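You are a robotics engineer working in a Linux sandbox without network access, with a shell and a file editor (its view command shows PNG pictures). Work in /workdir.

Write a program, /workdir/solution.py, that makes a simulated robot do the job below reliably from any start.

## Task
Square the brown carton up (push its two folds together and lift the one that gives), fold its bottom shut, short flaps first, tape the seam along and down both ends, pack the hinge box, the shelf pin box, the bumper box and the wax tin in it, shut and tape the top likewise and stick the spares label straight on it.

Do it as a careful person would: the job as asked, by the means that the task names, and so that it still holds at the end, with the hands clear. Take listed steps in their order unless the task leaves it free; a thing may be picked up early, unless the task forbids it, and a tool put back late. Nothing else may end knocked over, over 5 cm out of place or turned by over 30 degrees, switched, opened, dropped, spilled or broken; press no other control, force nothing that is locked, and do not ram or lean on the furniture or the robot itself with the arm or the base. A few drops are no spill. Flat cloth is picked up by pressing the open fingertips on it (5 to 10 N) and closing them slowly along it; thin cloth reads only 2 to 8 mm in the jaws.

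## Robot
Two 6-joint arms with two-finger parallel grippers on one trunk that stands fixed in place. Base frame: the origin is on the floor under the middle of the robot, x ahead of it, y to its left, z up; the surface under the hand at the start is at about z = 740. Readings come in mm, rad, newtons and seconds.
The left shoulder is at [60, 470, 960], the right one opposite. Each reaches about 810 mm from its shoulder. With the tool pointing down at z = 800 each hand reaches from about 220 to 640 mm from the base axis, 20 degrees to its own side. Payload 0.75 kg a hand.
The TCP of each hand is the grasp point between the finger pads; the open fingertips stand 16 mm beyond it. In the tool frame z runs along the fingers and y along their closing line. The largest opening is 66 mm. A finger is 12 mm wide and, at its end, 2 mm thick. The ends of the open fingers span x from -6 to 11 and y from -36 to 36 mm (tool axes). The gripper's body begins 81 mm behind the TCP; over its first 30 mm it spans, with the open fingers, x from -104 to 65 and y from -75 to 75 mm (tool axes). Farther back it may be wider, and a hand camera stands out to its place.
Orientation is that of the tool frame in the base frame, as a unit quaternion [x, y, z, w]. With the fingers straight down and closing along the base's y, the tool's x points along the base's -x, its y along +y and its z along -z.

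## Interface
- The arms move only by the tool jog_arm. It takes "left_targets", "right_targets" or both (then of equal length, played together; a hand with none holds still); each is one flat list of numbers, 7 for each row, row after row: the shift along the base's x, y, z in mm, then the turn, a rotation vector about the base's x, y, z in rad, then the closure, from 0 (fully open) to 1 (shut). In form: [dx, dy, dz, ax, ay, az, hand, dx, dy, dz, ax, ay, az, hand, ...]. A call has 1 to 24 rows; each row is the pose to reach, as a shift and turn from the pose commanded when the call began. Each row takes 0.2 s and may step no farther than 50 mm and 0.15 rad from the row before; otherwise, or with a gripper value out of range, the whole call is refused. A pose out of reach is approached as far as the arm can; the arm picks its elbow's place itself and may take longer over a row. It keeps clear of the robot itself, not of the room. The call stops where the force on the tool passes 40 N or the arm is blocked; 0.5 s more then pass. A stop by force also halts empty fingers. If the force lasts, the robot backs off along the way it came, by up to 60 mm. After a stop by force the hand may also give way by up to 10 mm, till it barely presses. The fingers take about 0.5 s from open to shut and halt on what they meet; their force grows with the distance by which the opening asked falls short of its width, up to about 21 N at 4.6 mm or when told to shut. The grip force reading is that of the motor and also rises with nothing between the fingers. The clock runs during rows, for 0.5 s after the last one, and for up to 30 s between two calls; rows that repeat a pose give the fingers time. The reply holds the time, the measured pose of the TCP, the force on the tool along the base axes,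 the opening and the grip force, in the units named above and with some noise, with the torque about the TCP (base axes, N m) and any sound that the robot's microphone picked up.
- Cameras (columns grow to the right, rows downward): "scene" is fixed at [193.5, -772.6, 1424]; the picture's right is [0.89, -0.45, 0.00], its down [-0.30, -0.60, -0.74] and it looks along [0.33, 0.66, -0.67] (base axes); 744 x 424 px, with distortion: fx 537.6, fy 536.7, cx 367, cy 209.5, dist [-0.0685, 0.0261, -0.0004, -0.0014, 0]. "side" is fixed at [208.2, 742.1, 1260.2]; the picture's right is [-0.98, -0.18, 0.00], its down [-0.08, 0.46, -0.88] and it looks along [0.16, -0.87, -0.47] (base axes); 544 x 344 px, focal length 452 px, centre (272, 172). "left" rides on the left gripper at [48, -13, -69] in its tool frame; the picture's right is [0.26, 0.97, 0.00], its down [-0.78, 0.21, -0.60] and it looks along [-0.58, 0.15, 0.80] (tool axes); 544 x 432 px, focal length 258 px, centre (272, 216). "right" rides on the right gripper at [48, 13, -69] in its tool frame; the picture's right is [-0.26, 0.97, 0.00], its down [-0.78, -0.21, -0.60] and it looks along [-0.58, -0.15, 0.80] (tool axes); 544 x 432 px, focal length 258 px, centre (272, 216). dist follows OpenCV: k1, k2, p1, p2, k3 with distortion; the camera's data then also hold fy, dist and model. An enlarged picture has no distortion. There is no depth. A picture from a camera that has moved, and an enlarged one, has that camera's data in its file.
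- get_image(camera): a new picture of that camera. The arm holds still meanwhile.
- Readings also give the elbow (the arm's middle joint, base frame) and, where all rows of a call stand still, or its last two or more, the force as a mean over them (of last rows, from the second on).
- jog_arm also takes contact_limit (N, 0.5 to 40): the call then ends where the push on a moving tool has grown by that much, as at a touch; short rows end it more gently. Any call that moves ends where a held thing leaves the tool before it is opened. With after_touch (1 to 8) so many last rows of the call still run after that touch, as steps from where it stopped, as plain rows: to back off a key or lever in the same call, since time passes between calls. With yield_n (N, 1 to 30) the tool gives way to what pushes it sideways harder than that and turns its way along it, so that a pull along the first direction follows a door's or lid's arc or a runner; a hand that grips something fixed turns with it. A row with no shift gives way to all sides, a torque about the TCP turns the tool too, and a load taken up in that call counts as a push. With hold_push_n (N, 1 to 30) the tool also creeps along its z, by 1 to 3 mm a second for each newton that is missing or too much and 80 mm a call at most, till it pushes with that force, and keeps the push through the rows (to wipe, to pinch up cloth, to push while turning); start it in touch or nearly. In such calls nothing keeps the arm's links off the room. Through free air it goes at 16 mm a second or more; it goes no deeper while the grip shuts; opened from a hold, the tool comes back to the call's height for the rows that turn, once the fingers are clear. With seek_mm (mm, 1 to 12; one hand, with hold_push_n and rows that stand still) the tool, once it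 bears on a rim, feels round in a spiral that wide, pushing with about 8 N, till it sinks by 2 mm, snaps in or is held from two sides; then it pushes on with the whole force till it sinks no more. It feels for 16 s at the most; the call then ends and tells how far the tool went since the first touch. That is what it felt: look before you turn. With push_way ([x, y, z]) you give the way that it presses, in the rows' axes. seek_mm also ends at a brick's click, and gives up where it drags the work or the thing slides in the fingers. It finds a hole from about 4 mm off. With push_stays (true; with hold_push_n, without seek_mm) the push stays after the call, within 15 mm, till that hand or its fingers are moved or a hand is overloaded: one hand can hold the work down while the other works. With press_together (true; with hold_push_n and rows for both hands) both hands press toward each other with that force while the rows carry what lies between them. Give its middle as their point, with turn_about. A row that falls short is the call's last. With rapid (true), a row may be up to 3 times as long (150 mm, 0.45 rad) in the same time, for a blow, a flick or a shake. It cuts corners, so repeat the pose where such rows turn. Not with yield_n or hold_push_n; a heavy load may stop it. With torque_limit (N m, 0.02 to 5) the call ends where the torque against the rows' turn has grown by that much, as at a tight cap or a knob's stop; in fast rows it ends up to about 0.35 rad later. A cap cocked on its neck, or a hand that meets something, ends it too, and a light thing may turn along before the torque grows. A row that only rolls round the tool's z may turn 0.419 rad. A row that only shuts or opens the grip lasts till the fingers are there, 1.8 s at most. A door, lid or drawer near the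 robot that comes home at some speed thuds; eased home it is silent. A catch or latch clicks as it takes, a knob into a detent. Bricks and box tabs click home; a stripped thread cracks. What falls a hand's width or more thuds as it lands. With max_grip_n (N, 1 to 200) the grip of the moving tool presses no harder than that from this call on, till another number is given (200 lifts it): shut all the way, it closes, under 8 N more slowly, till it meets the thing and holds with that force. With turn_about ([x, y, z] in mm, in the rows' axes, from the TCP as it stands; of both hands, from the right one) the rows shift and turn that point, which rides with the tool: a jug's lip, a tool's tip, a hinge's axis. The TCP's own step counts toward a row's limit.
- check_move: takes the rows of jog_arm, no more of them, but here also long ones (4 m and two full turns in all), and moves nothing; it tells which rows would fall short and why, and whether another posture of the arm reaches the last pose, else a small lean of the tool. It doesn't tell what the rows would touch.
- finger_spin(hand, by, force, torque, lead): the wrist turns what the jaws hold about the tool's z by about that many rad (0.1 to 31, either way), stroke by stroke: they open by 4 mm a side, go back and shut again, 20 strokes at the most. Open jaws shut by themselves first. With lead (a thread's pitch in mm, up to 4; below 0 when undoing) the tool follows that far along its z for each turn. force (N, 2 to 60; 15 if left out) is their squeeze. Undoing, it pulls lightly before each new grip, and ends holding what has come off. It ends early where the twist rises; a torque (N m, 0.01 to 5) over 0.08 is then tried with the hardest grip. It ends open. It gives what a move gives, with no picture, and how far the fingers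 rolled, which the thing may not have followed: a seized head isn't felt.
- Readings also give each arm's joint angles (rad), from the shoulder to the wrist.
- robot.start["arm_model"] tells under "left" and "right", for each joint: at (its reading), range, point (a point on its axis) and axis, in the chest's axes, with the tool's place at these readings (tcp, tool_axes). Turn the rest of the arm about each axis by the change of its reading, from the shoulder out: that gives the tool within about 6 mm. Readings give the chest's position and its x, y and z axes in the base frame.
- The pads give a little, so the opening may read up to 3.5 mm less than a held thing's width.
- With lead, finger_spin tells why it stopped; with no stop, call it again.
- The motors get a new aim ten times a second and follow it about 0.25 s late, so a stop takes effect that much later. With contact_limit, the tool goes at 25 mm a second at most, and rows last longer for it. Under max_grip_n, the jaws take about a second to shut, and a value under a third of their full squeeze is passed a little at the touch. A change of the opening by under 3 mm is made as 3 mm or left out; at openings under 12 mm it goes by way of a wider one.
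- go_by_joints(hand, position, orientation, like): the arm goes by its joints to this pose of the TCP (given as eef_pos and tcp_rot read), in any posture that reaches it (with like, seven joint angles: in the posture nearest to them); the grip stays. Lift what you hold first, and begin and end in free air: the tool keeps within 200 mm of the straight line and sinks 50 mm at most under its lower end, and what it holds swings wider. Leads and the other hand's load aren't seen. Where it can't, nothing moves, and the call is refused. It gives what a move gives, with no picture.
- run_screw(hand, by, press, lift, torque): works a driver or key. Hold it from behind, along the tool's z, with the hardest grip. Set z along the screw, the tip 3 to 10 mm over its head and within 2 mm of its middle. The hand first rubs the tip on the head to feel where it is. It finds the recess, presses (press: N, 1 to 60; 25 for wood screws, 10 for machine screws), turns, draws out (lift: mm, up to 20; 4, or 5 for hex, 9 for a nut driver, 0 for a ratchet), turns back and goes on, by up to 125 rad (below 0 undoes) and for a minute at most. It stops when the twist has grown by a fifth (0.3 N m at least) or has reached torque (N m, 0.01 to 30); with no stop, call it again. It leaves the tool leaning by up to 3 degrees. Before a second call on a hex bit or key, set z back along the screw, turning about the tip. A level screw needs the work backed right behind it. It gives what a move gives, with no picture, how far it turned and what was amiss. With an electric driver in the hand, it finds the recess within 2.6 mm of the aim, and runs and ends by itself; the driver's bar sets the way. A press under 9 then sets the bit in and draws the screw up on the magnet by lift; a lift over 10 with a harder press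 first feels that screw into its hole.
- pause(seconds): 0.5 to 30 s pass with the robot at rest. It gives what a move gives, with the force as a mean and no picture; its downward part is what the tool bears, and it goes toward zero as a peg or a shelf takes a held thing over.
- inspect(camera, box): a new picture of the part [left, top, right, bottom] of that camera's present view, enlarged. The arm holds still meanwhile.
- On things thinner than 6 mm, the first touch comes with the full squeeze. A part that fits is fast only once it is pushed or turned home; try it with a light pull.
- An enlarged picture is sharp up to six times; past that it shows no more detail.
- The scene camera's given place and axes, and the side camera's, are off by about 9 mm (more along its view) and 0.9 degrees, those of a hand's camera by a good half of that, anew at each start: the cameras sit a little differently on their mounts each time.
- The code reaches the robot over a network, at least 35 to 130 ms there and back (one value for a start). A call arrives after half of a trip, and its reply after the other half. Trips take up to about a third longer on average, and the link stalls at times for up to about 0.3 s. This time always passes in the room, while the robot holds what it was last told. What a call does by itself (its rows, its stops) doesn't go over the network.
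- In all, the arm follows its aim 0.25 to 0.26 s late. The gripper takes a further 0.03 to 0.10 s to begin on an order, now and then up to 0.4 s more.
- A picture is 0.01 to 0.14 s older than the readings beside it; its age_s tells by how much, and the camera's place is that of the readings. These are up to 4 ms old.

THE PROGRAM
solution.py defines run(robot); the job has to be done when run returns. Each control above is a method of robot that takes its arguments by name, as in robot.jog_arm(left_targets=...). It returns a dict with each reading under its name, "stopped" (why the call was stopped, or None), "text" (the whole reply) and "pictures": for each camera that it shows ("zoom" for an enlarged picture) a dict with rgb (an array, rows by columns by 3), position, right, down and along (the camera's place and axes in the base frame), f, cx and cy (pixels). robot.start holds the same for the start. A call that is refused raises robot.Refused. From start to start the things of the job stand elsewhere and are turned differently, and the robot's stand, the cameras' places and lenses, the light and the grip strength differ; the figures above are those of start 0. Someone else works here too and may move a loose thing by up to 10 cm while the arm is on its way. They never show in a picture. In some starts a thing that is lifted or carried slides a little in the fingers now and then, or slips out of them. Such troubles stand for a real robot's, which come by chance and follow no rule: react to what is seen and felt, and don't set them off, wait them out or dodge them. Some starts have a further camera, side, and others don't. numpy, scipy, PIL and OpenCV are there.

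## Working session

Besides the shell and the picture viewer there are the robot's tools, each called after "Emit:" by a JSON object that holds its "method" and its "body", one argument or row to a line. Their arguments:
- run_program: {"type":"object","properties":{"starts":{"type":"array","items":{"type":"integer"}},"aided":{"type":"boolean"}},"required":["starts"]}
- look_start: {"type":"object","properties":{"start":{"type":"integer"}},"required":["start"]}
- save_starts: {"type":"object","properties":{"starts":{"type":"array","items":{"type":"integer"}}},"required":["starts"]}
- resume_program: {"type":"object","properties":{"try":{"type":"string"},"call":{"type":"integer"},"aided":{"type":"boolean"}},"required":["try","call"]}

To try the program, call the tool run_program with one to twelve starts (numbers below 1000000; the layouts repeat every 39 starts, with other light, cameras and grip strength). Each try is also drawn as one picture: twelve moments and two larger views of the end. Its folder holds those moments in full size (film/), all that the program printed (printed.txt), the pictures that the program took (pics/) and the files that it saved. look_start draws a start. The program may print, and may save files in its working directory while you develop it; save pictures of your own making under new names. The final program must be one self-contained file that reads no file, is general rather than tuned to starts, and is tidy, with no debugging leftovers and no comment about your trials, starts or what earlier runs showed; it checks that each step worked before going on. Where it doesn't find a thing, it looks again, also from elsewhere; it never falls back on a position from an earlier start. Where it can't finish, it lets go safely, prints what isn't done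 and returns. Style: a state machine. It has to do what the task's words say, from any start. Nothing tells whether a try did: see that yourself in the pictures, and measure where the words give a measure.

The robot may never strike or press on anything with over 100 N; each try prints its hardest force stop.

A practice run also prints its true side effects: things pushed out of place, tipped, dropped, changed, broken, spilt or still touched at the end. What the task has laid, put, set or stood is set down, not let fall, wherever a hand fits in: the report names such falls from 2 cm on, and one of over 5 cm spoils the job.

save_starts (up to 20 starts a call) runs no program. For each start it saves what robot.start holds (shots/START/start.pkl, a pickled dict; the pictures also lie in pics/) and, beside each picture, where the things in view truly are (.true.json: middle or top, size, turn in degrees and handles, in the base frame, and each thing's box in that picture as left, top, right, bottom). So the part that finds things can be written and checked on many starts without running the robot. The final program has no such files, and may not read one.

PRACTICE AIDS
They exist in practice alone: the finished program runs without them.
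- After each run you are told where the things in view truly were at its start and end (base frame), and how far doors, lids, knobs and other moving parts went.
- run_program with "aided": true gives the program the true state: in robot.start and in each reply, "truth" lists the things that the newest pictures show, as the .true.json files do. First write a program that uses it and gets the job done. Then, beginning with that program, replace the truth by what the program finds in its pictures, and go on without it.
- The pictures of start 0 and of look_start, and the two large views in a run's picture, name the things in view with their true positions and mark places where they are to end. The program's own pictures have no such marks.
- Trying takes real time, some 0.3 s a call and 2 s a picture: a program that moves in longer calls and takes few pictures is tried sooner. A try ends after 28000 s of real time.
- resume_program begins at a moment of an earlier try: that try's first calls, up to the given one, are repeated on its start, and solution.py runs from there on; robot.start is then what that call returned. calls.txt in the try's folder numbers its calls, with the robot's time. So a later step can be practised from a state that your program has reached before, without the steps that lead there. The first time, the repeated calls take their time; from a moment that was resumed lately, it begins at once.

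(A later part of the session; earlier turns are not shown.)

```bash
cd /workdir; ls; wc -l src/*.py dev.py e.py dry.py; cat mk.sh e.py; cat src/a_core.py
```

```text
ana.py
ba.py
bak
cal
cal.pkl
design.py
dev.py
dry.py
e.py
e1.py
fit.py
gen.py
idn.py
lay.py
lay2.py
lg.py
lib0.py
lr.sh
mk.sh
mont.py
off.py
pics
plot.py
runs
sfm.py
shots
solution.py
src
start0
sub.py
t.py
t1.py
t2.py
v
   376 src/a_core.py
   274 src/b_vision.py
   305 src/c_world.py
   132 src/d_worker.py
   235 src/e_prepare.py
   327 src/f_erect.py
   129 src/g_close.py
   132 src/h_tape.py
    98 src/i_pack.py
    92 src/j_label.py
    96 src/z_job.py
   149 dev.py
     4 e.py
    85 dry.py
  2434 total
#!/bin/bash
cat src/*.py dev.py e.py > solution.py; date +%T
def run(robot):
    b,s=start(robot)
    drive(b,s)
    print('END failures',dict(b.failures))
import copy
import itertools
from collections import Counter, namedtuple

import cv2
import numpy as np
from scipy.spatial.transform import Rotation

LEFT, RIGHT = "left", "right"
HANDS = (LEFT, RIGHT)
SIDE = {LEFT: 1, RIGHT: -1}
TABLE = 740.0


class Failure(Exception):
    """A step did not work."""


# ------------------------------------------------------------------ geometry

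def vec(*values):
    return np.array(values, float)


EX, EY, EZ = np.eye(3)
ZERO = np.zeros(3)
DOWN = np.diag([-1.0, 1.0, -1.0])


def unit(v):
    return np.asarray(v, float) / np.linalg.norm(v)


def turn(rotvec):
    return cv2.Rodrigues(np.asarray(rotvec, float))[0]


def turn_of(matrix):
    return Rotation.from_matrix(matrix).as_rotvec()


def rx(degrees):
    return turn(EX * np.radians(degrees))


def ry(degrees):
    return turn(EY * np.radians(degrees))


def rz(degrees):
    return turn(EZ * np.radians(degrees))


def frame(z, y):
    """Axes with this z and a y as near as can be to the given one."""
    z = unit(z)
    y = unit(y - z * np.dot(y, z))
    return np.column_stack([np.cross(y, z), y, z])


def heading(v):
    return np.degrees(np.arctan2(v[1], v[0]))


def wrap(angle, period=2 * np.pi):
    return (angle + period / 2) % period - period / 2


def blend(a, b, k):
    """The pose at the share k of the way from pose a to pose b."""
    return a[0] + k * (b[0] - a[0]), turn(k * turn_of(b[1] @ a[1].T)) @ a[1]


def apart(a, b):
    """Distance and angle between two poses."""
    return np.linalg.norm(a[0] - b[0]), np.arccos(np.clip((np.trace(a[1].T @ b[1]) - 1) / 2, -1, 1))


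def dense(way):
    """A way of poses with more poses in between."""
    poses = way[:1]
    for a, b in zip(way, way[1:]):
        distance, angle = apart(a, b)
        poses += [blend(a, b, k) for k in np.linspace(0, 1, 2 + int(max(distance / 35, angle / 0.25)))[1:]]
    return poses


def shifted(pose, shift):
    return pose[0] + shift, pose[1]


def lean(back, degrees):
    """Tool axes that lean from upright toward a level direction, with the camera underneath."""
    return frame(-EZ - np.tan(np.radians(degrees)) * back, np.cross(back, EZ))


def tip_at(point, R, x=10.0, y=0.0):
    """The pose with these axes that brings a point of the fingertips' plane to a place."""
    return point - R @ vec(x, y, 16), R


def eye(target, distance, azimuth, tilt, roll=0):
    """The pose from which a hand's camera sees a target from this side, past the fingertips."""
    sight = lean(rz(azimuth) @ EX, tilt) @ rz(roll)
    R = sight @ ry(22)
    return target - distance * sight[:, 2] - R @ vec(48, 0, -69), R


def held(pose, hold):
    """Where the hand is if a thing has this pose; hold is the hand's pose in the thing's frame."""
    return pose[0] + pose[1] @ hold[0], pose[1] @ hold[1]


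def closure(opening):
    return float(np.clip(1 - opening / 66, 0, 1))


def inverse(pose):
    return -pose[1].T @ pose[0], pose[1].T


# ---------------------------------------------------------------------- arms

class Arm:
    """Kinematics, calibration and servo model of one arm.

    Joint vectors are motor readings. The robot's rows refer to the nominal
    chain; `pose` and `solve` refer to the calibrated one."""

    UPPER, FORE, HAND = np.hypot(60, 300), 300.0, 199.7
    LIMITS = np.array([[-3.05, -1.81, 0.55, -3.05, -1.83, -3.05], [3.05, 1.22, 3.0, 3.05, 2.19, 3.05]])
    STIFFNESS = vec(65, 400, 400, 70, 120, 50)
    SAG = vec(0, 0.0023, 0.0023, 0.013, 0.009, 0.006)
    STICTION = vec(0.004, 0.009, 0.007, 0.004, 0.002, 0.004)
    TOOL = np.array([[0.0, 0, 1], [0, 1, 0], [-1, 0, 0]])

    def __init__(self, hand):
        self.hand = hand
        self.sense = -SIDE[hand]
        self.shoulder = vec(60, 470 * SIDE[hand], 960)
        self.errors = np.zeros(18)  # joint offsets, base shift and tilt, camera shift and tilt
        self.q = self.command = self.goal = None
        self.slip = np.zeros(6)
        self.grip = 0.0
        self.load = ZERO
        self.carried = np.zeros((0, 3))  # points on what the hand holds
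        self.table_tone = None

    @property
    def aim(self):
        return self.pose(self.goal)

    def unload(self):
        self.load, self.carried = ZERO, np.zeros((0, 3))

    def chain(self, q):
        """Nominal TCP, tool axes, and each joint's point and axis."""
        s = self.sense
        points, axes, at, R = [], [], self.shoulder, np.eye(3)
        links = ((s * EZ, q[0], ZERO), (EY, q[1], vec(60, 0, 300)), (EY, q[2] - np.pi / 2, self.FORE * EX),
                 (s * EX, q[3], ZERO), (EY, q[4], ZERO), (s * EX, q[5], self.HAND * EX))
        for axis, angle, link in links:
            points.append(at)
            axes.append(R @ axis)
            R = R @ turn(axis * angle)
            at = at + R @ link
        return at, R @ self.TOOL, np.array(points), np.array(axes)

    def pose(self, q=None, errors=None):
        e = self.errors if errors is None else errors
        p, R = self.chain((self.q if q is None else q) + e[:6])[:2]
        tilt = turn(e[9:12])
        return self.shoulder + e[6:9] + tilt @ (p - self.shoulder), tilt @ R

    def solutions(self, p, R):
        """The two wrist postures for a pose; none if it is out of reach."""
        tilt = turn(self.errors[9:12])
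        R = tilt.T @ R
        w = tilt.T @ (p - self.shoulder - self.errors[6:9]) - R[:, 2] * self.HAND
        cos_elbow = (w @ w - self.UPPER ** 2 - self.FORE ** 2) / (2 * self.UPPER * self.FORE)
        if abs(cos_elbow) > 1:
            return []
        elbow, bend, waist = np.arccos(cos_elbow), np.arctan2(60, 300), np.arctan2(w[1], w[0])
        lift = (np.arctan2(np.hypot(w[0], w[1]), w[2]) - bend
                - np.arctan2(self.FORE * np.sin(elbow), self.UPPER + self.FORE * np.cos(elbow)))
        M = (turn(EZ * waist) @ turn(EY * (lift + elbow + bend - np.pi / 2))).T @ R @ self.TOOL.T
        s = self.sense
        return [wrap(vec(s * waist, lift, elbow + bend, s * np.arctan2(k * M[1, 0], -k * M[2, 0]),
                         k * np.arccos(np.clip(M[0, 0], -1, 1)), s * np.arctan2(k * M[0, 1], k * M[0, 2]))
                     - self.errors[:6]) for k in (1, -1)]

    def track(self, poses, q):
        """Joint angles along poses, going on from q without a jump; None if out of reach."""
        out = []
        for p, R in poses:
            options = [q + wrap(s - q) for s in self.solutions(p, R)]
            if not options:
                return None
            q = min(options, key=lambda s: np.abs(s - q).sum())
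            out.append(q)
        return np.array(out)

    def margin(self, Q):
        """How far a joint track stays from the joint limits and from the straight wrist."""
        if Q is None:
            return -9.0
        Q = np.atleast_2d(Q)
        return min((Q - self.LIMITS[0]).min(), (self.LIMITS[1] - Q).min(), np.abs(Q[:, 4]).min() - 0.1)

    def between(self, postures):
        """A joint track through postures, in steps that fit into a row each."""
        track = [postures[0]]
        for a, b in zip(postures, postures[1:]):
            poses = [self.chain(q)[:2] for q in np.linspace(a, b, 7)]
            rows = max(6 * max(d / 42, angle / 0.135) for d, angle in map(apart, poses, poses[1:]))
            track += list(np.linspace(a, b, int(max(rows, np.abs(b - a).max() / 0.2)) + 2)[1:])
        return np.array(track)

    def lead(self, q, force=ZERO):
        """How far the command must run ahead of q against gravity and friction, and to exert a force."""
        p, R, points, axes = self.chain(q)
        elbow, wrist = points[2], points[3]
        masses = ((0.8, (self.shoulder + elbow) / 2, 2), (0.9, (elbow + wrist) / 2, 3), (0.3, wrist, 3),
                  (0.75, p + R @ vec(-15, 0, -110), 6))
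        weight = sum(9.81e-3 * m * np.cross(axes, c - points)[:, 2] * (np.arange(6) < n) for m, c, n in masses)
        push = np.cross(axes, p - points) @ (force + self.load) / 1000
        return self.SAG * weight + self.STICTION * self.slip + push / self.STIFFNESS


class Rig:
    """The robot in the calibrated frame."""

    def __init__(self, robot):
        self.robot = robot
        self.arms = {h: Arm(h) for h in HANDS}
        self.reply = None
        self.read(robot.start)
        for arm in self.arms.values():
            self.rebase(arm)

    def read(self, reply):
        if "left_joint angles" not in reply:
            return reply
        self.reply = reply
        for h, arm in self.arms.items():
            arm.q = np.delete(np.array(reply[h + "_joint angles"], float), 2)
        return reply

    @staticmethod
    def rebase(arm):
        """The hand is free: what it was told follows from where it is."""
        arm.command = arm.q + arm.lead(arm.q)
        arm.goal = arm.q

    def pose(self, hand):
        return self.arms[hand].pose()

    def force(self, hand):
        return np.array(self.reply[hand + "_wrist_force"], float)

    def opening(self, hand):
        return self.reply[hand + "_opening"]

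    def play(self, commands, **options):
        """Send joint commands, equally many for each hand; returns why the robot stopped, if it did."""
        poses = {h: [self.arms[h].chain(q)[:2] for q in [self.arms[h].command, *Q]] for h, Q in commands.items()}
        limit = 2.9 if options.get("rapid") else 0.97
        rows = {h: [] for h in commands}
        for i in range(len(next(iter(commands.values())))):
            gaps = [apart(P[i], P[i + 1]) for P in poses.values()]
            n = max(1, int(np.ceil(max(max(d / 50, a / 0.15) for d, a in gaps) / limit)))
            for h, P in poses.items():
                rows[h] += [blend(P[i], P[i + 1], k / n) for k in range(1, n + 1)]
        origin = {h: P[0] for h, P in poses.items()}
        for first in range(0, len(next(iter(rows.values()))), 24):
            targets = {}
            for h, P in rows.items():
                p0, R0 = origin[h]
                part = P[first:first + 24]
                targets[h + "_targets"] = [float(x) for p, R in part
                                           for x in (*(p - p0), *turn_of(R @ R0.T), self.arms[h].grip)]
                origin[h] = part[-1]
            stopped = self.read(self.robot.jog_arm(**targets, **options))["stopped"]
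            if stopped:
                for h in commands:
                    self.arms[h].command = self.arms[h].goal = self.arms[h].q
                return stopped
        for h, Q in commands.items():
            self.arms[h].command = Q[-1]
        return None

    def follow(self, tracks, forces=None, free=True, rest=1, **options):
        """Run joint tracks. forces: what each hand is to exert, one vector or one for each point of its track."""
        commands = {}
        for h, Q in tracks.items():
            arm = self.arms[h]
            F = np.broadcast_to((forces or {}).get(h, ZERO), (len(Q), 3))
            last, out = arm.goal if forces and h in forces else arm.q, []
            for q, f in zip(Q, F):
                arm.slip, last = np.clip(arm.slip + (q - last) / 0.002, -1, 1), q
                out.append(q + arm.lead(q, f))
            commands[h] = out + out[-1:] * rest
        stopped = self.play(commands, **options)
        for h, Q in tracks.items():
            if not stopped:
                if free and not forces:
                    self.rebase(self.arms[h])
                self.arms[h].goal = Q[-1]
        return stopped

    def move(self, ways, step=35.0, forces=None, **options):
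        """Move in straight lines through waypoints (pose lists of equal length), the hands in step.

        forces: for each hand one vector, or one for the start and one for each waypoint."""
        ways = {h: [self.arms[h].aim, *way] for h, way in ways.items()}
        shares = []
        for i in range(len(next(iter(ways.values()))) - 1):
            gaps = [apart(way[i], way[i + 1]) for way in ways.values()]
            n = max(1, int(np.ceil(max(max(d / step, a / min(0.13, step / 150)) for d, a in gaps))))
            shares += [(i, k / n) for k in range(1, n + 1)]
        tracks, pushes = {}, {}
        for h, way in ways.items():
            arm = self.arms[h]
            tracks[h] = arm.track([blend(way[i], way[i + 1], k) for i, k in shares], arm.q)
            if tracks[h] is None or (tracks[h] < arm.LIMITS[0] - 0.02).any() or (tracks[h] > arm.LIMITS[1] + 0.02).any():
                raise Failure(f"the {h} arm cannot reach {np.round(way[-1][0])}")
            if forces and h in forces:
                F = np.broadcast_to(forces[h], (len(way), 3))
                pushes[h] = np.array([F[i] + k * (F[i + 1] - F[i]) for i, k in shares])
        return self.follow(tracks, pushes, **options)

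    def place(self, goals, within=2.0, tries=2, **options):
        """Bring free hands to poses and correct what is left."""
        for _ in range(tries + 1):
            stopped = self.move({h: [goal] for h, goal in goals.items()}, **options)
            gaps = {h: apart(self.pose(h), goal) for h, goal in goals.items()}
            goals = {h: goal for h, goal in goals.items() if gaps[h][0] > within or gaps[h][1] > within / 100}
            if stopped or not goals:
                return stopped
        return None

    def lift_off(self, shifts, step=15):
        """Stop pressing, so that nothing is dragged along, and then move the hands by shifts from where they are."""
        for h in shifts:
            self.arms[h].goal = self.arms[h].q
        self.move({h: [shifted(self.pose(h), shift) for shift in (ZERO, *way)] for h, way in shifts.items()}, step)

    def sweep(self, routes):
        """Go by the joints through postures, which is for free air only; a straight wrist is passed in one quick row."""
        for _ in range(3):
            for h, arm in ((h, self.arms[h]) for h in routes):
                route = [arm.q, *routes[h]]
                while flips := [i for i in range(1, len(route)) if route[i - 1][4] * route[i][4] < 0]:
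                    before, after = route[flips[0] - 1:flips[0] + 1]
                    near = before + (after - before) * before[4] / (before[4] - after[4])
                    near[4] = 0.21 * np.sign(before[4])
                    self.interpolate({h: [*route[1:flips[0]], near]})
                    self.follow({h: [arm.q - 2 * near[4] * np.eye(6)[4]]}, rapid=True)
                    route = [after, *route[flips[0]:]]
                routes[h] = route[1:]
            self.interpolate(routes)
            routes = {h: route[-1:] for h, route in routes.items() if np.abs(self.arms[h].q - route[-1]).max() > 0.25}
            if not routes:
                return
        raise Failure("an arm did not get to its posture")

    def interpolate(self, routes):
        tracks = {h: self.arms[h].between([self.arms[h].q, *route])[1:] for h, route in routes.items()}
        rows = max(map(len, tracks.values()))
        if self.follow({h: Q[np.minimum(np.arange(rows), len(Q) - 1)] for h, Q in tracks.items()}):
            raise Failure("an arm was stopped on its way")

    def grip(self, closures, **options):
        for h, closure in closures.items():
            self.arms[h].grip = closure
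        return self.play({h: [self.arms[h].command] * 2 for h in closures}, **options)
```

```bash
cd /workdir; cat src/b_vision.py src/c_world.py
```

```text
# ------------------------------------------------------------------ pictures

def corners(*spans):
    """The corners of the box with these spans along x, y and z."""
    return np.array(list(itertools.product(*spans)), float)


def drum(x, y, radius, heights):
    """Points round an upright cylinder."""
    return np.array([(x + radius * np.cos(a), y + radius * np.sin(a), z)
                     for a in np.linspace(0, 2 * np.pi, 24, endpoint=False) for z in heights])


def finger(opening, side):
    """Points that enclose one finger, in the tool frame."""
    inner = side * opening / 2
    return np.vstack([corners((-3, 10), (inner, inner + side * 3), (16,)),
                      corners((-36, 25), (inner, inner + side * 38), (-62,))])


COLOURS = {  # mean and spread of warmth and of distance from green, against the table's
    "table": ((0.03, 0.0), (0.11, 0.04)), "grey": ((0.01, 0.165), (0.09, 0.04)),
    "card": ((0.35, 0.14), (0.09, 0.045)), "tape": ((0.8, 0.07), (0.13, 0.08)),
    "blue": ((-0.55, 0.17), (0.13, 0.09)), "red": ((0.55, 0.72), (0.2, 0.15)),
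    "green": ((-0.05, -0.4), (0.15, 0.07)), "yellow": ((1.15, -0.5), (0.3, 0.15))}


class View:
    """A picture of a hand camera, placed by the arm's calibration."""

    def __init__(self, arm, picture, opening):
        self.arm, self.q, self.opening = arm, arm.q, opening
        self.rgb, self.f, self.centre = picture["rgb"], picture["f"], vec(picture["cx"], picture["cy"]) - 0.5
        p, R = arm.chain(arm.q)[:2]
        axes = Rotation.from_matrix(np.column_stack([picture[k] for k in ("right", "down", "along")])).as_matrix()
        self.mount = R.T @ (picture["position"] - p), R.T @ axes
        self.settle()

    def placed(self, errors):
        p, R = self.arm.pose(self.q, errors)
        return p + R @ (self.mount[0] + errors[12:15]), R @ turn(errors[15:18]) @ self.mount[1]

    def settle(self):
        """Take the arm's present calibration over."""
        self.at, self.axes = self.placed(self.arm.errors)
        self.shares, self.known = None, {}
        p, R = self.arm.pose(self.q)
        self.hidden = cv2.dilate(self.paint([p + finger(self.opening, s) @ R.T for s in (1, -1)]), np.ones((15, 15))) > 0

    def project(self, points):
        local = (points - self.at) @ self.axes
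        return self.centre + self.f * local[..., :2] / np.maximum(local[..., 2:], 5)

    def rays(self, pixels):
        """Unit directions in the camera's own axes."""
        local = np.insert((pixels - self.centre) / self.f, 2, 1, axis=-1)
        return local / np.linalg.norm(local, axis=-1, keepdims=True)

    def outlines(self, solids):
        """The outlines of convex solids, as far as they are in front of the camera, in sixteenths of a pixel."""
        for points in solids:
            depth = (points - self.at) @ self.axes[:, 2] - 10
            if depth.max() <= 0:
                continue
            if depth.min() < 0:
                near, far = points[depth <= 0], points[depth > 0, None]
                share = depth[depth > 0, None] / (depth[depth > 0, None] - depth[depth <= 0])
                points = np.vstack([far[:, 0], (far + share[..., None] * (near - far)).reshape(-1, 3)])
            yield cv2.convexHull((self.project(points) * 16).round().astype(np.int32))

    def paint(self, solids):
        """A mask of what these convex solids cover."""
        mask = np.zeros(self.rgb.shape[:2], np.uint8)
        for outline in self.outlines(solids):
            cv2.fillConvexPoly(mask, outline, 1, shift=4)
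        return mask

    def tones(self):
        """For each pixel: how warm it is, how far from green, and how bright, all as logarithms."""
        r, g, b = np.moveaxis(np.log(cv2.GaussianBlur(self.rgb.astype(np.float32), (0, 0), 0.8) + 6), 2, 0)
        return np.dstack([0.6 * (r - g) - 0.8 * (b - g), 0.8 * (r - g) + 0.6 * (b - g), (r + g + b) / 3])

    def evidence(self, own, maybe=()):
        """1 where a pixel has one of the own colours, -1 where it has not, 0 where that tells nothing."""
        if self.shares is None:
            tones = self.tones() - self.arm.table_tone
            cost = np.array([(((tones[..., :2] - mean) / spread) ** 2).sum(2) for mean, spread in COLOURS.values()],
                            np.float32)
            odds = np.exp((cost.min(0) - cost) / 2)
            self.shares = dict(zip(COLOURS, (odds / odds.sum(0)).astype(np.float16)))
            grey, bright = self.shares.pop("grey"), np.clip(tones[..., 2] / 0.2 + 0.5, 0, 1)
            self.shares.update(white=grey * bright, dark=grey * (1 - bright))
            self.lit = np.clip((tones[..., 2] + 1.9) / 0.4, 0, 1) * ~self.hidden
        if (own, maybe) not in self.known:
            plus, zero = (sum(self.shares[c].astype(np.float32) for c in group) for group in (own, maybe))
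            self.known[own, maybe] = ((2 * plus + zero - 1) * self.lit).astype(np.float32)
        return self.known[own, maybe]

    def total(self, solids, image):
        """The sum of an image over what the solids cover."""
        outlines = list(self.outlines(solids))
        if not outlines:
            return 0.0
        points = np.vstack(outlines)[:, 0] // 16
        low = np.maximum(points.min(0) - 1, 0)
        part = image[low[1]:max(points[:, 1].max() + 2, 0), low[0]:max(points[:, 0].max() + 2, 0)]
        if not part.size:
            return 0.0
        mask = np.zeros(part.shape, np.uint8)
        for outline in outlines:
            cv2.fillConvexPoly(mask, outline - low * 16, 1, shift=4)
        return cv2.mean(part, mask)[0] * cv2.countNonZero(mask)

    def from_above(self, image, grid):
        """An image of this view resampled at a grid of points; zero where they are not seen."""
        pixels = self.project(grid).astype(np.float32)
        pixels[(grid - self.at) @ self.axes[:, 2] < 50] = -99
        return cv2.remap(image, pixels, None, cv2.INTER_LINEAR)


def level_grid(xs, ys, z):
    return np.dstack([*np.meshgrid(xs, ys, indexing="ij"), np.full((len(xs), len(ys)), z)])


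# --------------------------------------------------------------- calibration

def features(view):
    """Pixels and descriptors of features, found in the picture as it is and as seen from above."""
    sift, pitch = cv2.SIFT_create(contrastThreshold=0.012), 0.8
    grey, clear = cv2.cvtColor(view.rgb, cv2.COLOR_RGB2GRAY), (~view.hidden).astype(np.uint8)
    grid = level_grid(np.arange(200, 820, pitch), np.arange(-600, 400, pitch), TABLE + 10)
    near = np.linalg.norm(grid - view.at, axis=2) < 600
    pixels, descriptors = [], []
    for flat in (False, True):
        image, mask = grey, clear
        if flat:
            image, mask = view.from_above(grey, grid), cv2.erode(view.from_above(clear, grid) * near, np.ones((9, 9)))
        points, found = sift.detectAndCompute(image, mask)
        if points:
            spots = np.array([point.pt for point in points]) - 0.25
            pixels.append(view.project(grid[0, 0] + pitch * spots[:, ::-1] @ np.eye(2, 3)) if flat else spots)
            descriptors.append(np.sqrt(found / found.sum(1, keepdims=True)))
    return (np.vstack(pixels), np.vstack(descriptors)) if pixels else None


def matches(views):
    """Features seen twice: the two views' numbers and the two pixels of each."""
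    found, rows = [features(view) for view in views], []
    for i, j in itertools.combinations([k for k, f in enumerate(found) if f and len(f[0]) > 20], 2):
        likeness = found[i][1] @ found[j][1].T
        best = likeness.argmax(1)
        second, first = (1 - np.partition(likeness, -2, 1)[:, -2:]).T
        keep = (first < 0.64 * second) & (likeness.argmax(0)[best] == np.arange(len(best)))
        a, b = found[i][0][keep], found[j][0][best[keep]]
        if len(a) >= 12:
            flat = [(u - views[k].centre) / views[k].f for k, u in ((i, a), (j, b))]
            fits = cv2.findEssentialMat(*flat, np.eye(3), cv2.RANSAC, 0.999, 1.5 / views[i].f)[1]
            if fits is not None and fits.sum() >= 12:
                rows += [(i, j, *u, *v) for u, v, ok in zip(a, b, fits.ravel()) if ok]
    rows = np.array(rows).reshape(-1, 6)
    return rows[:, :2].astype(int), rows[:, 2:].reshape(-1, 2, 2)


def calibrate(views):
    """Find the errors of both arms from what their cameras saw twice; returns the points seen."""
    pairs, pixels = matches(views)
    if len(pairs) < 600:
        raise Failure("the cameras see too little to calibrate the arms")
    spread = np.repeat([0.012, 0.05, 2.5, 0.009, 6.0, 0.011], 3)
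    rays, owners = views[0].rays(pixels), [HANDS.index(view.arm.hand) for view in views]

    def sights(x):
        errors = x.reshape(2, -1) * spread
        at, axes = map(np.array, zip(*[view.placed(errors[k]) for view, k in zip(views, owners)]))
        return at[pairs], np.einsum("nkij,nkj->nki", axes[pairs], rays)

    def misses(x):
        at, way = sights(x)
        base = at[:, 1] - at[:, 0]
        return (views[0].f * (np.cross(way[:, 0], way[:, 1]) * base).sum(1)
                / np.linalg.norm(np.cross(base[:, None], way), axis=(1, 2)))

    x = np.zeros(36)
    for scale in (30, 20, 20, 10, 10, 5, 5, 3, 2, 2, 1, 1, 1, 0.7, 0.7):
        miss = misses(x)
        slopes = np.array([misses(x + 1e-4 * d) - miss for d in np.eye(36)]) / 1e-4
        weights = 0.5 / (1 + (miss / scale) ** 2) ** 2 / scale ** 2
        x = x - np.linalg.solve(slopes * weights @ slopes.T + np.eye(36), slopes @ (weights * miss) + x)
    good = np.abs(misses(x)) < 1
    if good.mean() < 0.5:
        raise Failure("the calibration of the arms does not fit the pictures")
    for view, k in zip(views, owners):
        view.arm.errors = x.reshape(2, -1)[k] * spread
        view.settle()
    at, way = (a[good] for a in sights(x))
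    wide = (way[:, 0] * way[:, 1]).sum(1) < np.cos(0.3)
    across = np.eye(3) - way[wide, :, :, None] * way[wide, :, None, :]
    return np.linalg.solve(across.sum(1), np.einsum("nkij,nkj->ni", across, at[wide])[..., None])[..., 0]


def table_tone(views):
    """The colour of the table as this camera renders it."""
    patch = [corners((260, 600), (-550, 300), (TABLE,))]
    tones = np.vstack([view.tones()[(view.paint(patch) > 0) & ~view.hidden][::7] for view in views])
    tone = vec(0.03, -0.16, 0)
    for _ in range(5):
        tone = np.median(tones[(np.abs(tones - tone)[:, :2] < (0.2, 0.06)).all(1)], axis=0)
    return tone.astype(np.float32)


# ------------------------------------------------------------ finding things

def placed(solids, x, y, yaw, z=TABLE):
    """Solids given about their foot, put at a place."""
    R = rz(yaw)
    return [vec(x, y, z) + points @ R.T for points in solids]


def climb(score, start, steps, rounds=5):
    """Pattern search for the top of a score; the steps halve in each round."""
    x, steps = np.array(start, float), np.array(steps, float)
    best = score(x)
    for _ in range(rounds):
        for _ in range(12):
            before = x
            for step in np.diag(steps)[steps > 0]:
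                for trial in (x + step, x - step):
                    if (value := score(trial)) > best:
                        x, best = trial, value
                        break
            if x is before:
                break
            if (value := score(2 * x - before)) > best:
                x, best = 2 * x - before, value
        steps = steps / 2
    return x, best


def fit(views, shape, colours, starts, steps, rounds=5, backdrop=None):
    """The values for which shape(*values) covers the colours best, and how well it does, from -1 to 1.

    With a backdrop, only the pixels in front of that solid count."""
    images = [view.evidence(*colours) * (1 if backdrop is None else view.paint([backdrop])) for view in views]

    def score(values):
        solids = shape(*values)
        return sum(view.total(solids, image) for view, image in zip(views, images))

    starts = sorted(starts, key=score, reverse=True)[:3]
    rough = max((climb(score, start, steps, 2) for start in starts), key=lambda result: result[1])[0]
    values, best = climb(score, rough, np.array(steps) / 4, rounds - 2)
    seen = sum(view.total(shape(*values), np.abs(image)) for view, image in zip(views, images))
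    return values, best / max(seen, 150)


def likely_places(views, solids, colours, yaws, region):
    """For each yaw, the place within the region where the top of a thing matches the pictures best."""
    pitch, top = 4.0, max(points[:, 2].max() for points in solids)
    grid = level_grid(np.arange(60, 860, pitch), np.arange(-860, 620, pitch), TABLE + top)
    plan = sum(view.from_above(view.evidence(*colours), grid) for view in views)
    plan /= 0.5 + sum(view.from_above(np.abs(view.evidence(*colours)), grid) for view in views)
    allowed = region(grid[..., :2])
    reach = int(max(np.hypot(*points[:, :2].T).max() for points in solids) / pitch) + 1
    places = []
    for yaw in yaws:
        kernel = np.zeros((2 * reach + 1,) * 2, np.float32)
        for points in solids:
            outline = ((points @ rz(yaw).T)[:, 1::-1] / pitch + reach).round().astype(np.int32)
            cv2.fillConvexPoly(kernel, cv2.convexHull(outline), 1)
        match = np.where(allowed, cv2.filter2D(plan, -1, kernel, borderType=cv2.BORDER_CONSTANT), -np.inf)
        places.append((*grid.reshape(-1, 3)[match.argmax(), :2], yaw))
    return places


# --------------------------------------------------------------------- world

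class Box(namedtuple("Box", "centre axes half")):
    SIGNS = corners((-1, 1), (-1, 1), (-1, 1))

    @classmethod
    def spanning(cls, *spans):
        low, high = np.array(spans, float).T
        return cls((low + high) / 2, np.eye(3), (high - low) / 2)

    def moved(self, p, R):
        return Box(p + R @ self.centre, R @ self.axes, self.half)

    def points(self, pitch=None):
        """The corners, or points all over the faces."""
        signs = self.SIGNS
        if pitch:
            signs = corners(*[np.linspace(-1, 1, 2 + int(2 * h / pitch)) for h in self.half])
            signs = signs[np.abs(signs).max(1) == 1]
        return self.centre + (signs * self.half) @ self.axes.T


def distances(points, boxes):
    """How far each point is from the nearest box, up to 80 mm; below zero inside one."""
    nearest = np.full(points.shape[:-1], 80.0)
    cloud = points.reshape(-1, 3)
    low, high = cloud.min(0) - 80, cloud.max(0) + 80
    for box in boxes:
        extent = np.abs(box.axes) @ box.half
        if (box.centre + extent < low).any() or (box.centre - extent > high).any():
            continue
        out = np.abs((points - box.centre) @ box.axes) - box.half
        nearest = np.minimum(nearest, np.linalg.norm(np.maximum(out, 0), axis=-1) + np.minimum(out.max(-1), 0))
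    return nearest


TRUNK = Box.spanning((-200, 184), (-560, 560), (0, 833))
TOP = Box.spanning((100, 1000), (-1200, 600), (0, TABLE))
HAND_BODY = np.vstack([Box.spanning(*spans).points(22) for spans in (
    ((-35, 35), (-75, 75), (-97, -72)), ((38, 64), (-34, 34), (-94, -68)),
    ((-115, -40), (-21, 21), (-132, -88)), ((-38, 38), (-38, 38), (-180, -97)))])


def finger_points(opening):
    """Points on the fingers, in the tool frame."""
    return np.array([(x, side * (opening / 2 + y), z) for side in (1, -1) for z in np.linspace(16, -60, 7)
                     for x in (-3 - 0.36 * (16 - z), 10 + 0.16 * (16 - z)) for y in (0, 3 + 0.36 * (16 - z))])


class Table:
    """The outline of the table top."""

    def __init__(self, views):
        grid = level_grid(np.arange(188, 900, 4.0), np.arange(-900, 620, 4.0), TABLE)
        votes = sum(view.from_above(np.maximum(view.evidence(("table",)), 0), grid) for view in views)
        mask = cv2.morphologyEx((votes > 0.9).astype(np.uint8), cv2.MORPH_OPEN, np.ones((5, 5)))
        _, labels, stats, _ = cv2.connectedComponentsWithStats(mask)
        cells = grid[(mask > 0) & (stats[labels, cv2.CC_STAT_AREA] > 400)]
        if len(cells) < 3000:
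            raise Failure("the table was not found")
        self.outline = cv2.convexHull(cells[:, :2].astype(np.float32))[:, 0].astype(float)
        self.top = np.insert(self.outline, 2, TABLE, axis=1)
        self.front = np.arange(188, 400.0)[np.argmax(self.inside(corners(np.arange(188, 400), (-150,))) > 0)]

    def inside(self, points):
        """How far points lie inside the outline."""
        sides = np.roll(self.outline, -1, 0) - self.outline
        normals = sides[:, ::-1] * (-1, 1) / np.linalg.norm(sides, axis=1, keepdims=True)
        return (points[..., :2] @ normals.T - (self.outline * normals).sum(1)).min(-1)


class Thing:
    """A rigid thing that stands on the table: what shows of it in which colours, and the room it takes."""

    def __init__(self, name, solids, colours, bulk, yaws, area):
        self.name, self.solids, self.colours, self.bulk, self.yaws = name, solids, colours, bulk, yaws
        self.area = np.array(area, float).T
        self.place, self.foot = None, TABLE

    def pose(self, place=None):
        x, y, yaw = self.place if place is None else place
        return vec(x, y, self.foot), rz(yaw)

    def boxes(self, place=None):
        return [box.moved(*self.pose(place)) for box in self.bulk]

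    def shape(self, x, y, yaw):
        return placed(self.solids, x, y, yaw, self.foot)

    def refit(self, views, starts=None):
        """Take the place over that these views show near the known one, if they show the thing well."""
        place, quality = fit(views, self.shape, self.colours, starts or [self.place], (5, 5, 6 * (len(self.yaws) > 1)))
        if quality > 0.45:
            self.place = place
        return quality > 0.45

    def search(self, views, table, near=None):
        """Find the thing anywhere in its part of the table, or so near to where it was."""
        low, high = (self.place[:2] - near, self.place[:2] + near) if near else self.area

        def region(points):
            return (table.inside(points) > 0) & ((points >= low) & (points <= high)).all(-1)

        self.foot = TABLE
        return self.refit(views, likely_places(views, self.solids, self.colours, self.yaws, region))


class Good(Thing):
    """One of the things to pack; its long side is its x."""

    def __init__(self, name, colour, length, width, height, is_round=False):
        self.size, self.is_round = vec(length, width, height), is_round
        box = Box(EZ * height / 2, np.eye(3), self.size / 2 - vec(2, 2, 0) * is_round)
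        solid = drum(0, 0, width / 2, (0, height)) if is_round else box.points()
        super().__init__(name, [solid], ((colour,), ("white",)), [box], [0] if is_round else range(0, 180, 15),
                         ((180, 720), (-330, 600)))


class Feeder(Thing):
    """The block from which the label stands out toward the robot."""

    def __init__(self):
        super().__init__("label feeder", [corners((-59, 59), (-60, 60), (0, 73))], (("dark",), ("white",)),
                         [Box.spanning((-59, 59), (-60, 60), (0, 75))], range(-45, 46, 15), ((440, 760), (-160, 320)))


class Label(Thing):
    """The label. Its x points away from the end by which it is taken."""

    HEIGHT = 75.0  # on the feeder

    def __init__(self):
        super().__init__("label", [corners((-57, 57), (-38, 38), (self.HEIGHT,))], (("white",), ("dark",)), [],
                         range(-45, 46, 15), ((400, 760), (-160, 320)))
        self.hold = None  # the pose of the holding hand in its frame
        self.stuck = False

    def refit_hold(self, views, hand):
        """Take over how the label sits in the jaws of a hand with this pose; False if it is not there."""
        def pinch(x, y, yaw):
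            return vec(x - 44, y, 0) + rz(yaw) @ vec(44, 0, 0), rz(yaw)

        def shape(x, y, yaw, droop):
            p, R = held(held(hand, inverse(self.hold)), pinch(x, y, yaw))
            bends = np.radians(droop * vec(0, 0.5, 0.85, 1))
            spine = np.cumsum([vec(-57, 0, 0), *(vec(13, 34, 34, 33) * [np.cos(bends), 0 * bends, -np.sin(bends)]).T], axis=0)
            return [p + (spine[i:i + 2, None] + np.outer((-38, 38), EY)).reshape(-1, 3) @ R.T for i in range(4)]

        values, quality = fit(views, shape, self.colours, corners((0,), (0,), (0,), (0, 15, 30)), (4, 4, 4, 6))
        self.debug = values, quality
        if quality > 0.45:
            self.hold = held(inverse(pinch(*values[:3])), self.hold)
        return quality > 0.45


class Flat(Thing):
    """The carton before it is squared up; its two folds lie at the ends of its y."""

    def __init__(self):
        wedge = np.vstack([corners((-135, 135), (204,), (0, 7)), corners((-135, 135), (35, -204), (3, 13.5))])
        super().__init__("flat carton", [wedge], (("card",), ("dark",)), [Box.spanning((-137, 137), (-206, 206), (0, 14))],
                         range(-54, 55, 6), ((260, 660), (-520, 60)))


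class Gun(Thing):
    """The tape gun. It lies on its side, with its x from the handle to the roller."""

    HANDLE = corners((-149, -23.5), (-28.5, -7.5), (14, 44))
    ROLL = (37.5, 9)
    GRIP, ROLLER, NOSE = vec(-52, -18, 26), vec(141.5, -50.5, 29), vec(153.5, -50.5, 0)
    HOLD = vec(-58, -18, 17, 49)

    def __init__(self):
        bulk = [Box.spanning((-153, -20), (-30, -7), (0, 46)), Box.spanning((-30, 154), (-63, -10), (0, 58)),
                *(Box(vec(*self.ROLL, 29), rz(a), vec(54, 22, 29)) for a in range(0, 180, 45))]
        super().__init__("tape gun", [self.HANDLE, drum(*self.ROLL, 36.5, (54,))], (("red",), ()), bulk,
                         range(-40, 61, 10), ((260, 660), (-780, -280)))
        self.home = None
        self.hold = None  # while it is held: where the jaws are on it, and how far it has swung down in them

    def hand(self, hold=None):
        """The pose of the holding hand in the gun's frame."""
        *point, swing = self.hold if hold is None else hold
        return vec(*point), ry(-swing) @ rz(180) @ DOWN

    def refit_hold(self, view):
        """Take over how the gun sits in the jaws from the holding hand's view, if that shows it well."""
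        handle, both = view.evidence(("red",), ("dark",)), view.evidence(("red", "tape"), ("dark", "card"))
        roll = drum(*self.ROLL, 54, (5, 53))

        def shape(hold):
            p, R = held(view.arm.pose(view.q), inverse(self.hand(hold)))
            return [p + points @ R.T for points in (self.HANDLE, roll)]

        def score(hold):
            return view.total(shape(hold)[:1], handle) + view.total(shape(hold), both)

        starts = [(*self.hold[:3], swing) for swing in (self.hold[3], 20, 40, 60)]
        hold = climb(score, max(starts, key=score), (4, 1, 4, 4), 6)[0]
        if view.total(shape(hold)[:1], handle) > 0.6 * view.total(shape(hold)[:1], np.abs(handle)) + 500:
            self.hold = hold


class Carton:
    """The carton as four walls and eight flaps.

    Its frame lies in the middle of the walls, y along the long ones and z toward the end that is worked on.
    Lying, that end faces the robot. Flap angles run from 0, in line with the wall, to 90, shut."""

    HALF = vec(87, 122, 50.5)  # to the middle of the board
    BOARD, FLAP, SHORT_HINGE = 3.5, 85.0, 46.0
    COLOURS = (("card",), ("dark", "tape"))
    PIECES = ([(-124, z) for z in (-41, -26, -11)] + [(y, 0) for y in range(-110, 111, 20)]
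              + [(124, z) for z in (-11, -26, -41)])

    def __init__(self):
        self.place = None
        self.lying, self.floored = True, False  # floored: the other end is shut
        self.shear = 90.0  # the angle between the walls
        self.short, self.long = np.zeros(2), np.zeros(2)  # left and right; far and near

    def pose(self, place=None, shear=None):
        x, y, yaw = self.place if place is None else place
        if self.lying:
            return vec(x, y, TABLE + 2 + 87 * np.sin(np.radians(shear or self.shear))), rz(yaw) @ ry(-90)
        return vec(x, y, TABLE + (52.5 if self.floored else 136)), rz(yaw)

    def point(self, x, y, z):
        p, R = self.pose()
        return p + R @ vec(x, y, z)

    def boxes(self, place=None, shear=None, long=None):
        across = rz((shear or self.shear) - 90)[:, 0]
        upper = [*(self.long if long is None else long), *self.short]
        walls = [(s * 87 * across, s * EY, 122, 50.5) for s in (1, -1)]
        walls += [(s * 122 * EY, -s * across, 87, self.SHORT_HINGE) for s in (1, -1)]
        boxes = []
        for (middle, along, reach, hinge), angle in zip(walls, np.radians(upper)):
            out = np.cross(along, EZ)
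            boxes.append(Box(middle, np.column_stack([along, EZ, out]), vec(reach + 1, 50.5, 1.75)))
            for end, bend in ((1, angle), (-1, np.pi / 2 * self.floored)):
                way = end * np.cos(bend) * EZ - np.sin(bend) * out
                boxes.append(Box(middle + end * hinge * EZ + way * self.FLAP / 2,
                                 np.column_stack([along, way, np.cross(along, way)]), vec(reach - 2, self.FLAP / 2, 1.75)))
        pose = self.pose(place, shear)
        return [box.moved(*pose) for box in boxes]

    def taped(self, views, end=1):
        """For each piece of the tape's way over an end, from the right wall over the seam to the left wall:
        whether it looks warmer than the card on both sides of it."""
        axes, marks = self.pose()[1], np.zeros(len(self.PIECES), bool)
        for view in views:
            warmth, shown = view.tones()[..., 0], (~view.hidden).astype(np.float32)
            for i, (y, z) in enumerate(self.PIECES):
                normal, along = (np.sign(y) * axes[:, 1], axes[:, 2]) if z else (end * axes[:, 2], axes[:, 1])
                patch = self.point(0, y, end * (52.5 + z)) + corners((-12, 12), (-3, 3)) @ [axes[:, 0], along]
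                patches = [[patch + x * axes[:, 0]] for x in (0, -45, 45)]
                areas = [view.total(solids, shown) for solids in patches]
                if unit(view.at - patch[0]) @ normal > 0.3 and min(areas[0], max(areas[1:])) > 8:
                    middle, *sides = (view.total(solids, warmth * shown) / area for solids, area in zip(patches, areas) if area > 8)
                    marks[i] |= middle - np.mean(sides) > 0.11 and middle - max(sides) > 0.05
        return marks

    def refit(self, views, table, starts):
        """Take over the state near the known one that these views show best.

        Returns how well it accounts for all the card that they show, up to 1."""
        def shape(x, y, yaw, shear, *long):
            return [box.points() for box in self.boxes((x, y, yaw), shear, np.minimum(long, 90))]

        starts = [(*start, self.shear, *self.long) for start in starts]
        steps = (8, 8, 4, 4 * (not self.floored), *[8 * (not self.lying)] * 2)
        values = fit(views, shape, self.COLOURS, starts, steps, backdrop=table.top)[0]
        self.place, self.shear, self.long = values[:3], values[3], np.minimum(values[4:], 90)
        if not self.lying:
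            self.place[2] = wrap(self.place[2] + 45, 180) - 45
        if self.long[1] < -12:  # the near flap reaches out beyond the table, where it cannot be told from the floor
            self.long[1] = self.long[0]
        around = [drum(*self.place[:2], 230, (TABLE, TABLE + 200))]
        images = [view.evidence(*self.COLOURS) * view.paint([table.top]) for view in views]
        return (sum(view.total(shape(*values), image) for view, image in zip(views, images))
                / max(sum(view.total(around, np.maximum(image, 0)) for view, image in zip(views, images)), 2000))


def level(arms, points, things):
    """Turn and shift both calibrations so that points seen on the tops of things get their known heights."""
    middle, rows, misses = vec(420, -100, TABLE), [], []
    for thing in things:
        p, R = thing.pose()
        local, solid = (points - p) @ R, thing.solids[0]
        top = np.interp(local[:, 1], (35, 204), (13.5, 7)) if isinstance(thing, Flat) else solid[:, 2].max()
        miss = top - local[:, 2]
        on = (np.abs(local[:, :2]) < solid[:, :2].max(0) - 6).all(1) & (np.abs(miss) < 8)
        for side in (local[:, 1] > 0, local[:, 1] <= 0):
            if (on & side).sum() >= 10:
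                x, y = points[on & side, :2].mean(0) - middle[:2]
                rows.append((1, y, -x))
                misses.append(np.median(miss[on & side]))
    priors = np.diag([1 / 4, 1 / 0.006, 1 / 0.006])
    lift, *tilt = np.linalg.lstsq(np.vstack([*rows, priors]), [*misses, 0, 0, 0], rcond=None)[0]
    for arm in arms:
        arm.errors[6:9] += lift * EZ + np.cross([*tilt, 0], arm.shoulder - middle)
        arm.errors[9:11] += tilt
```

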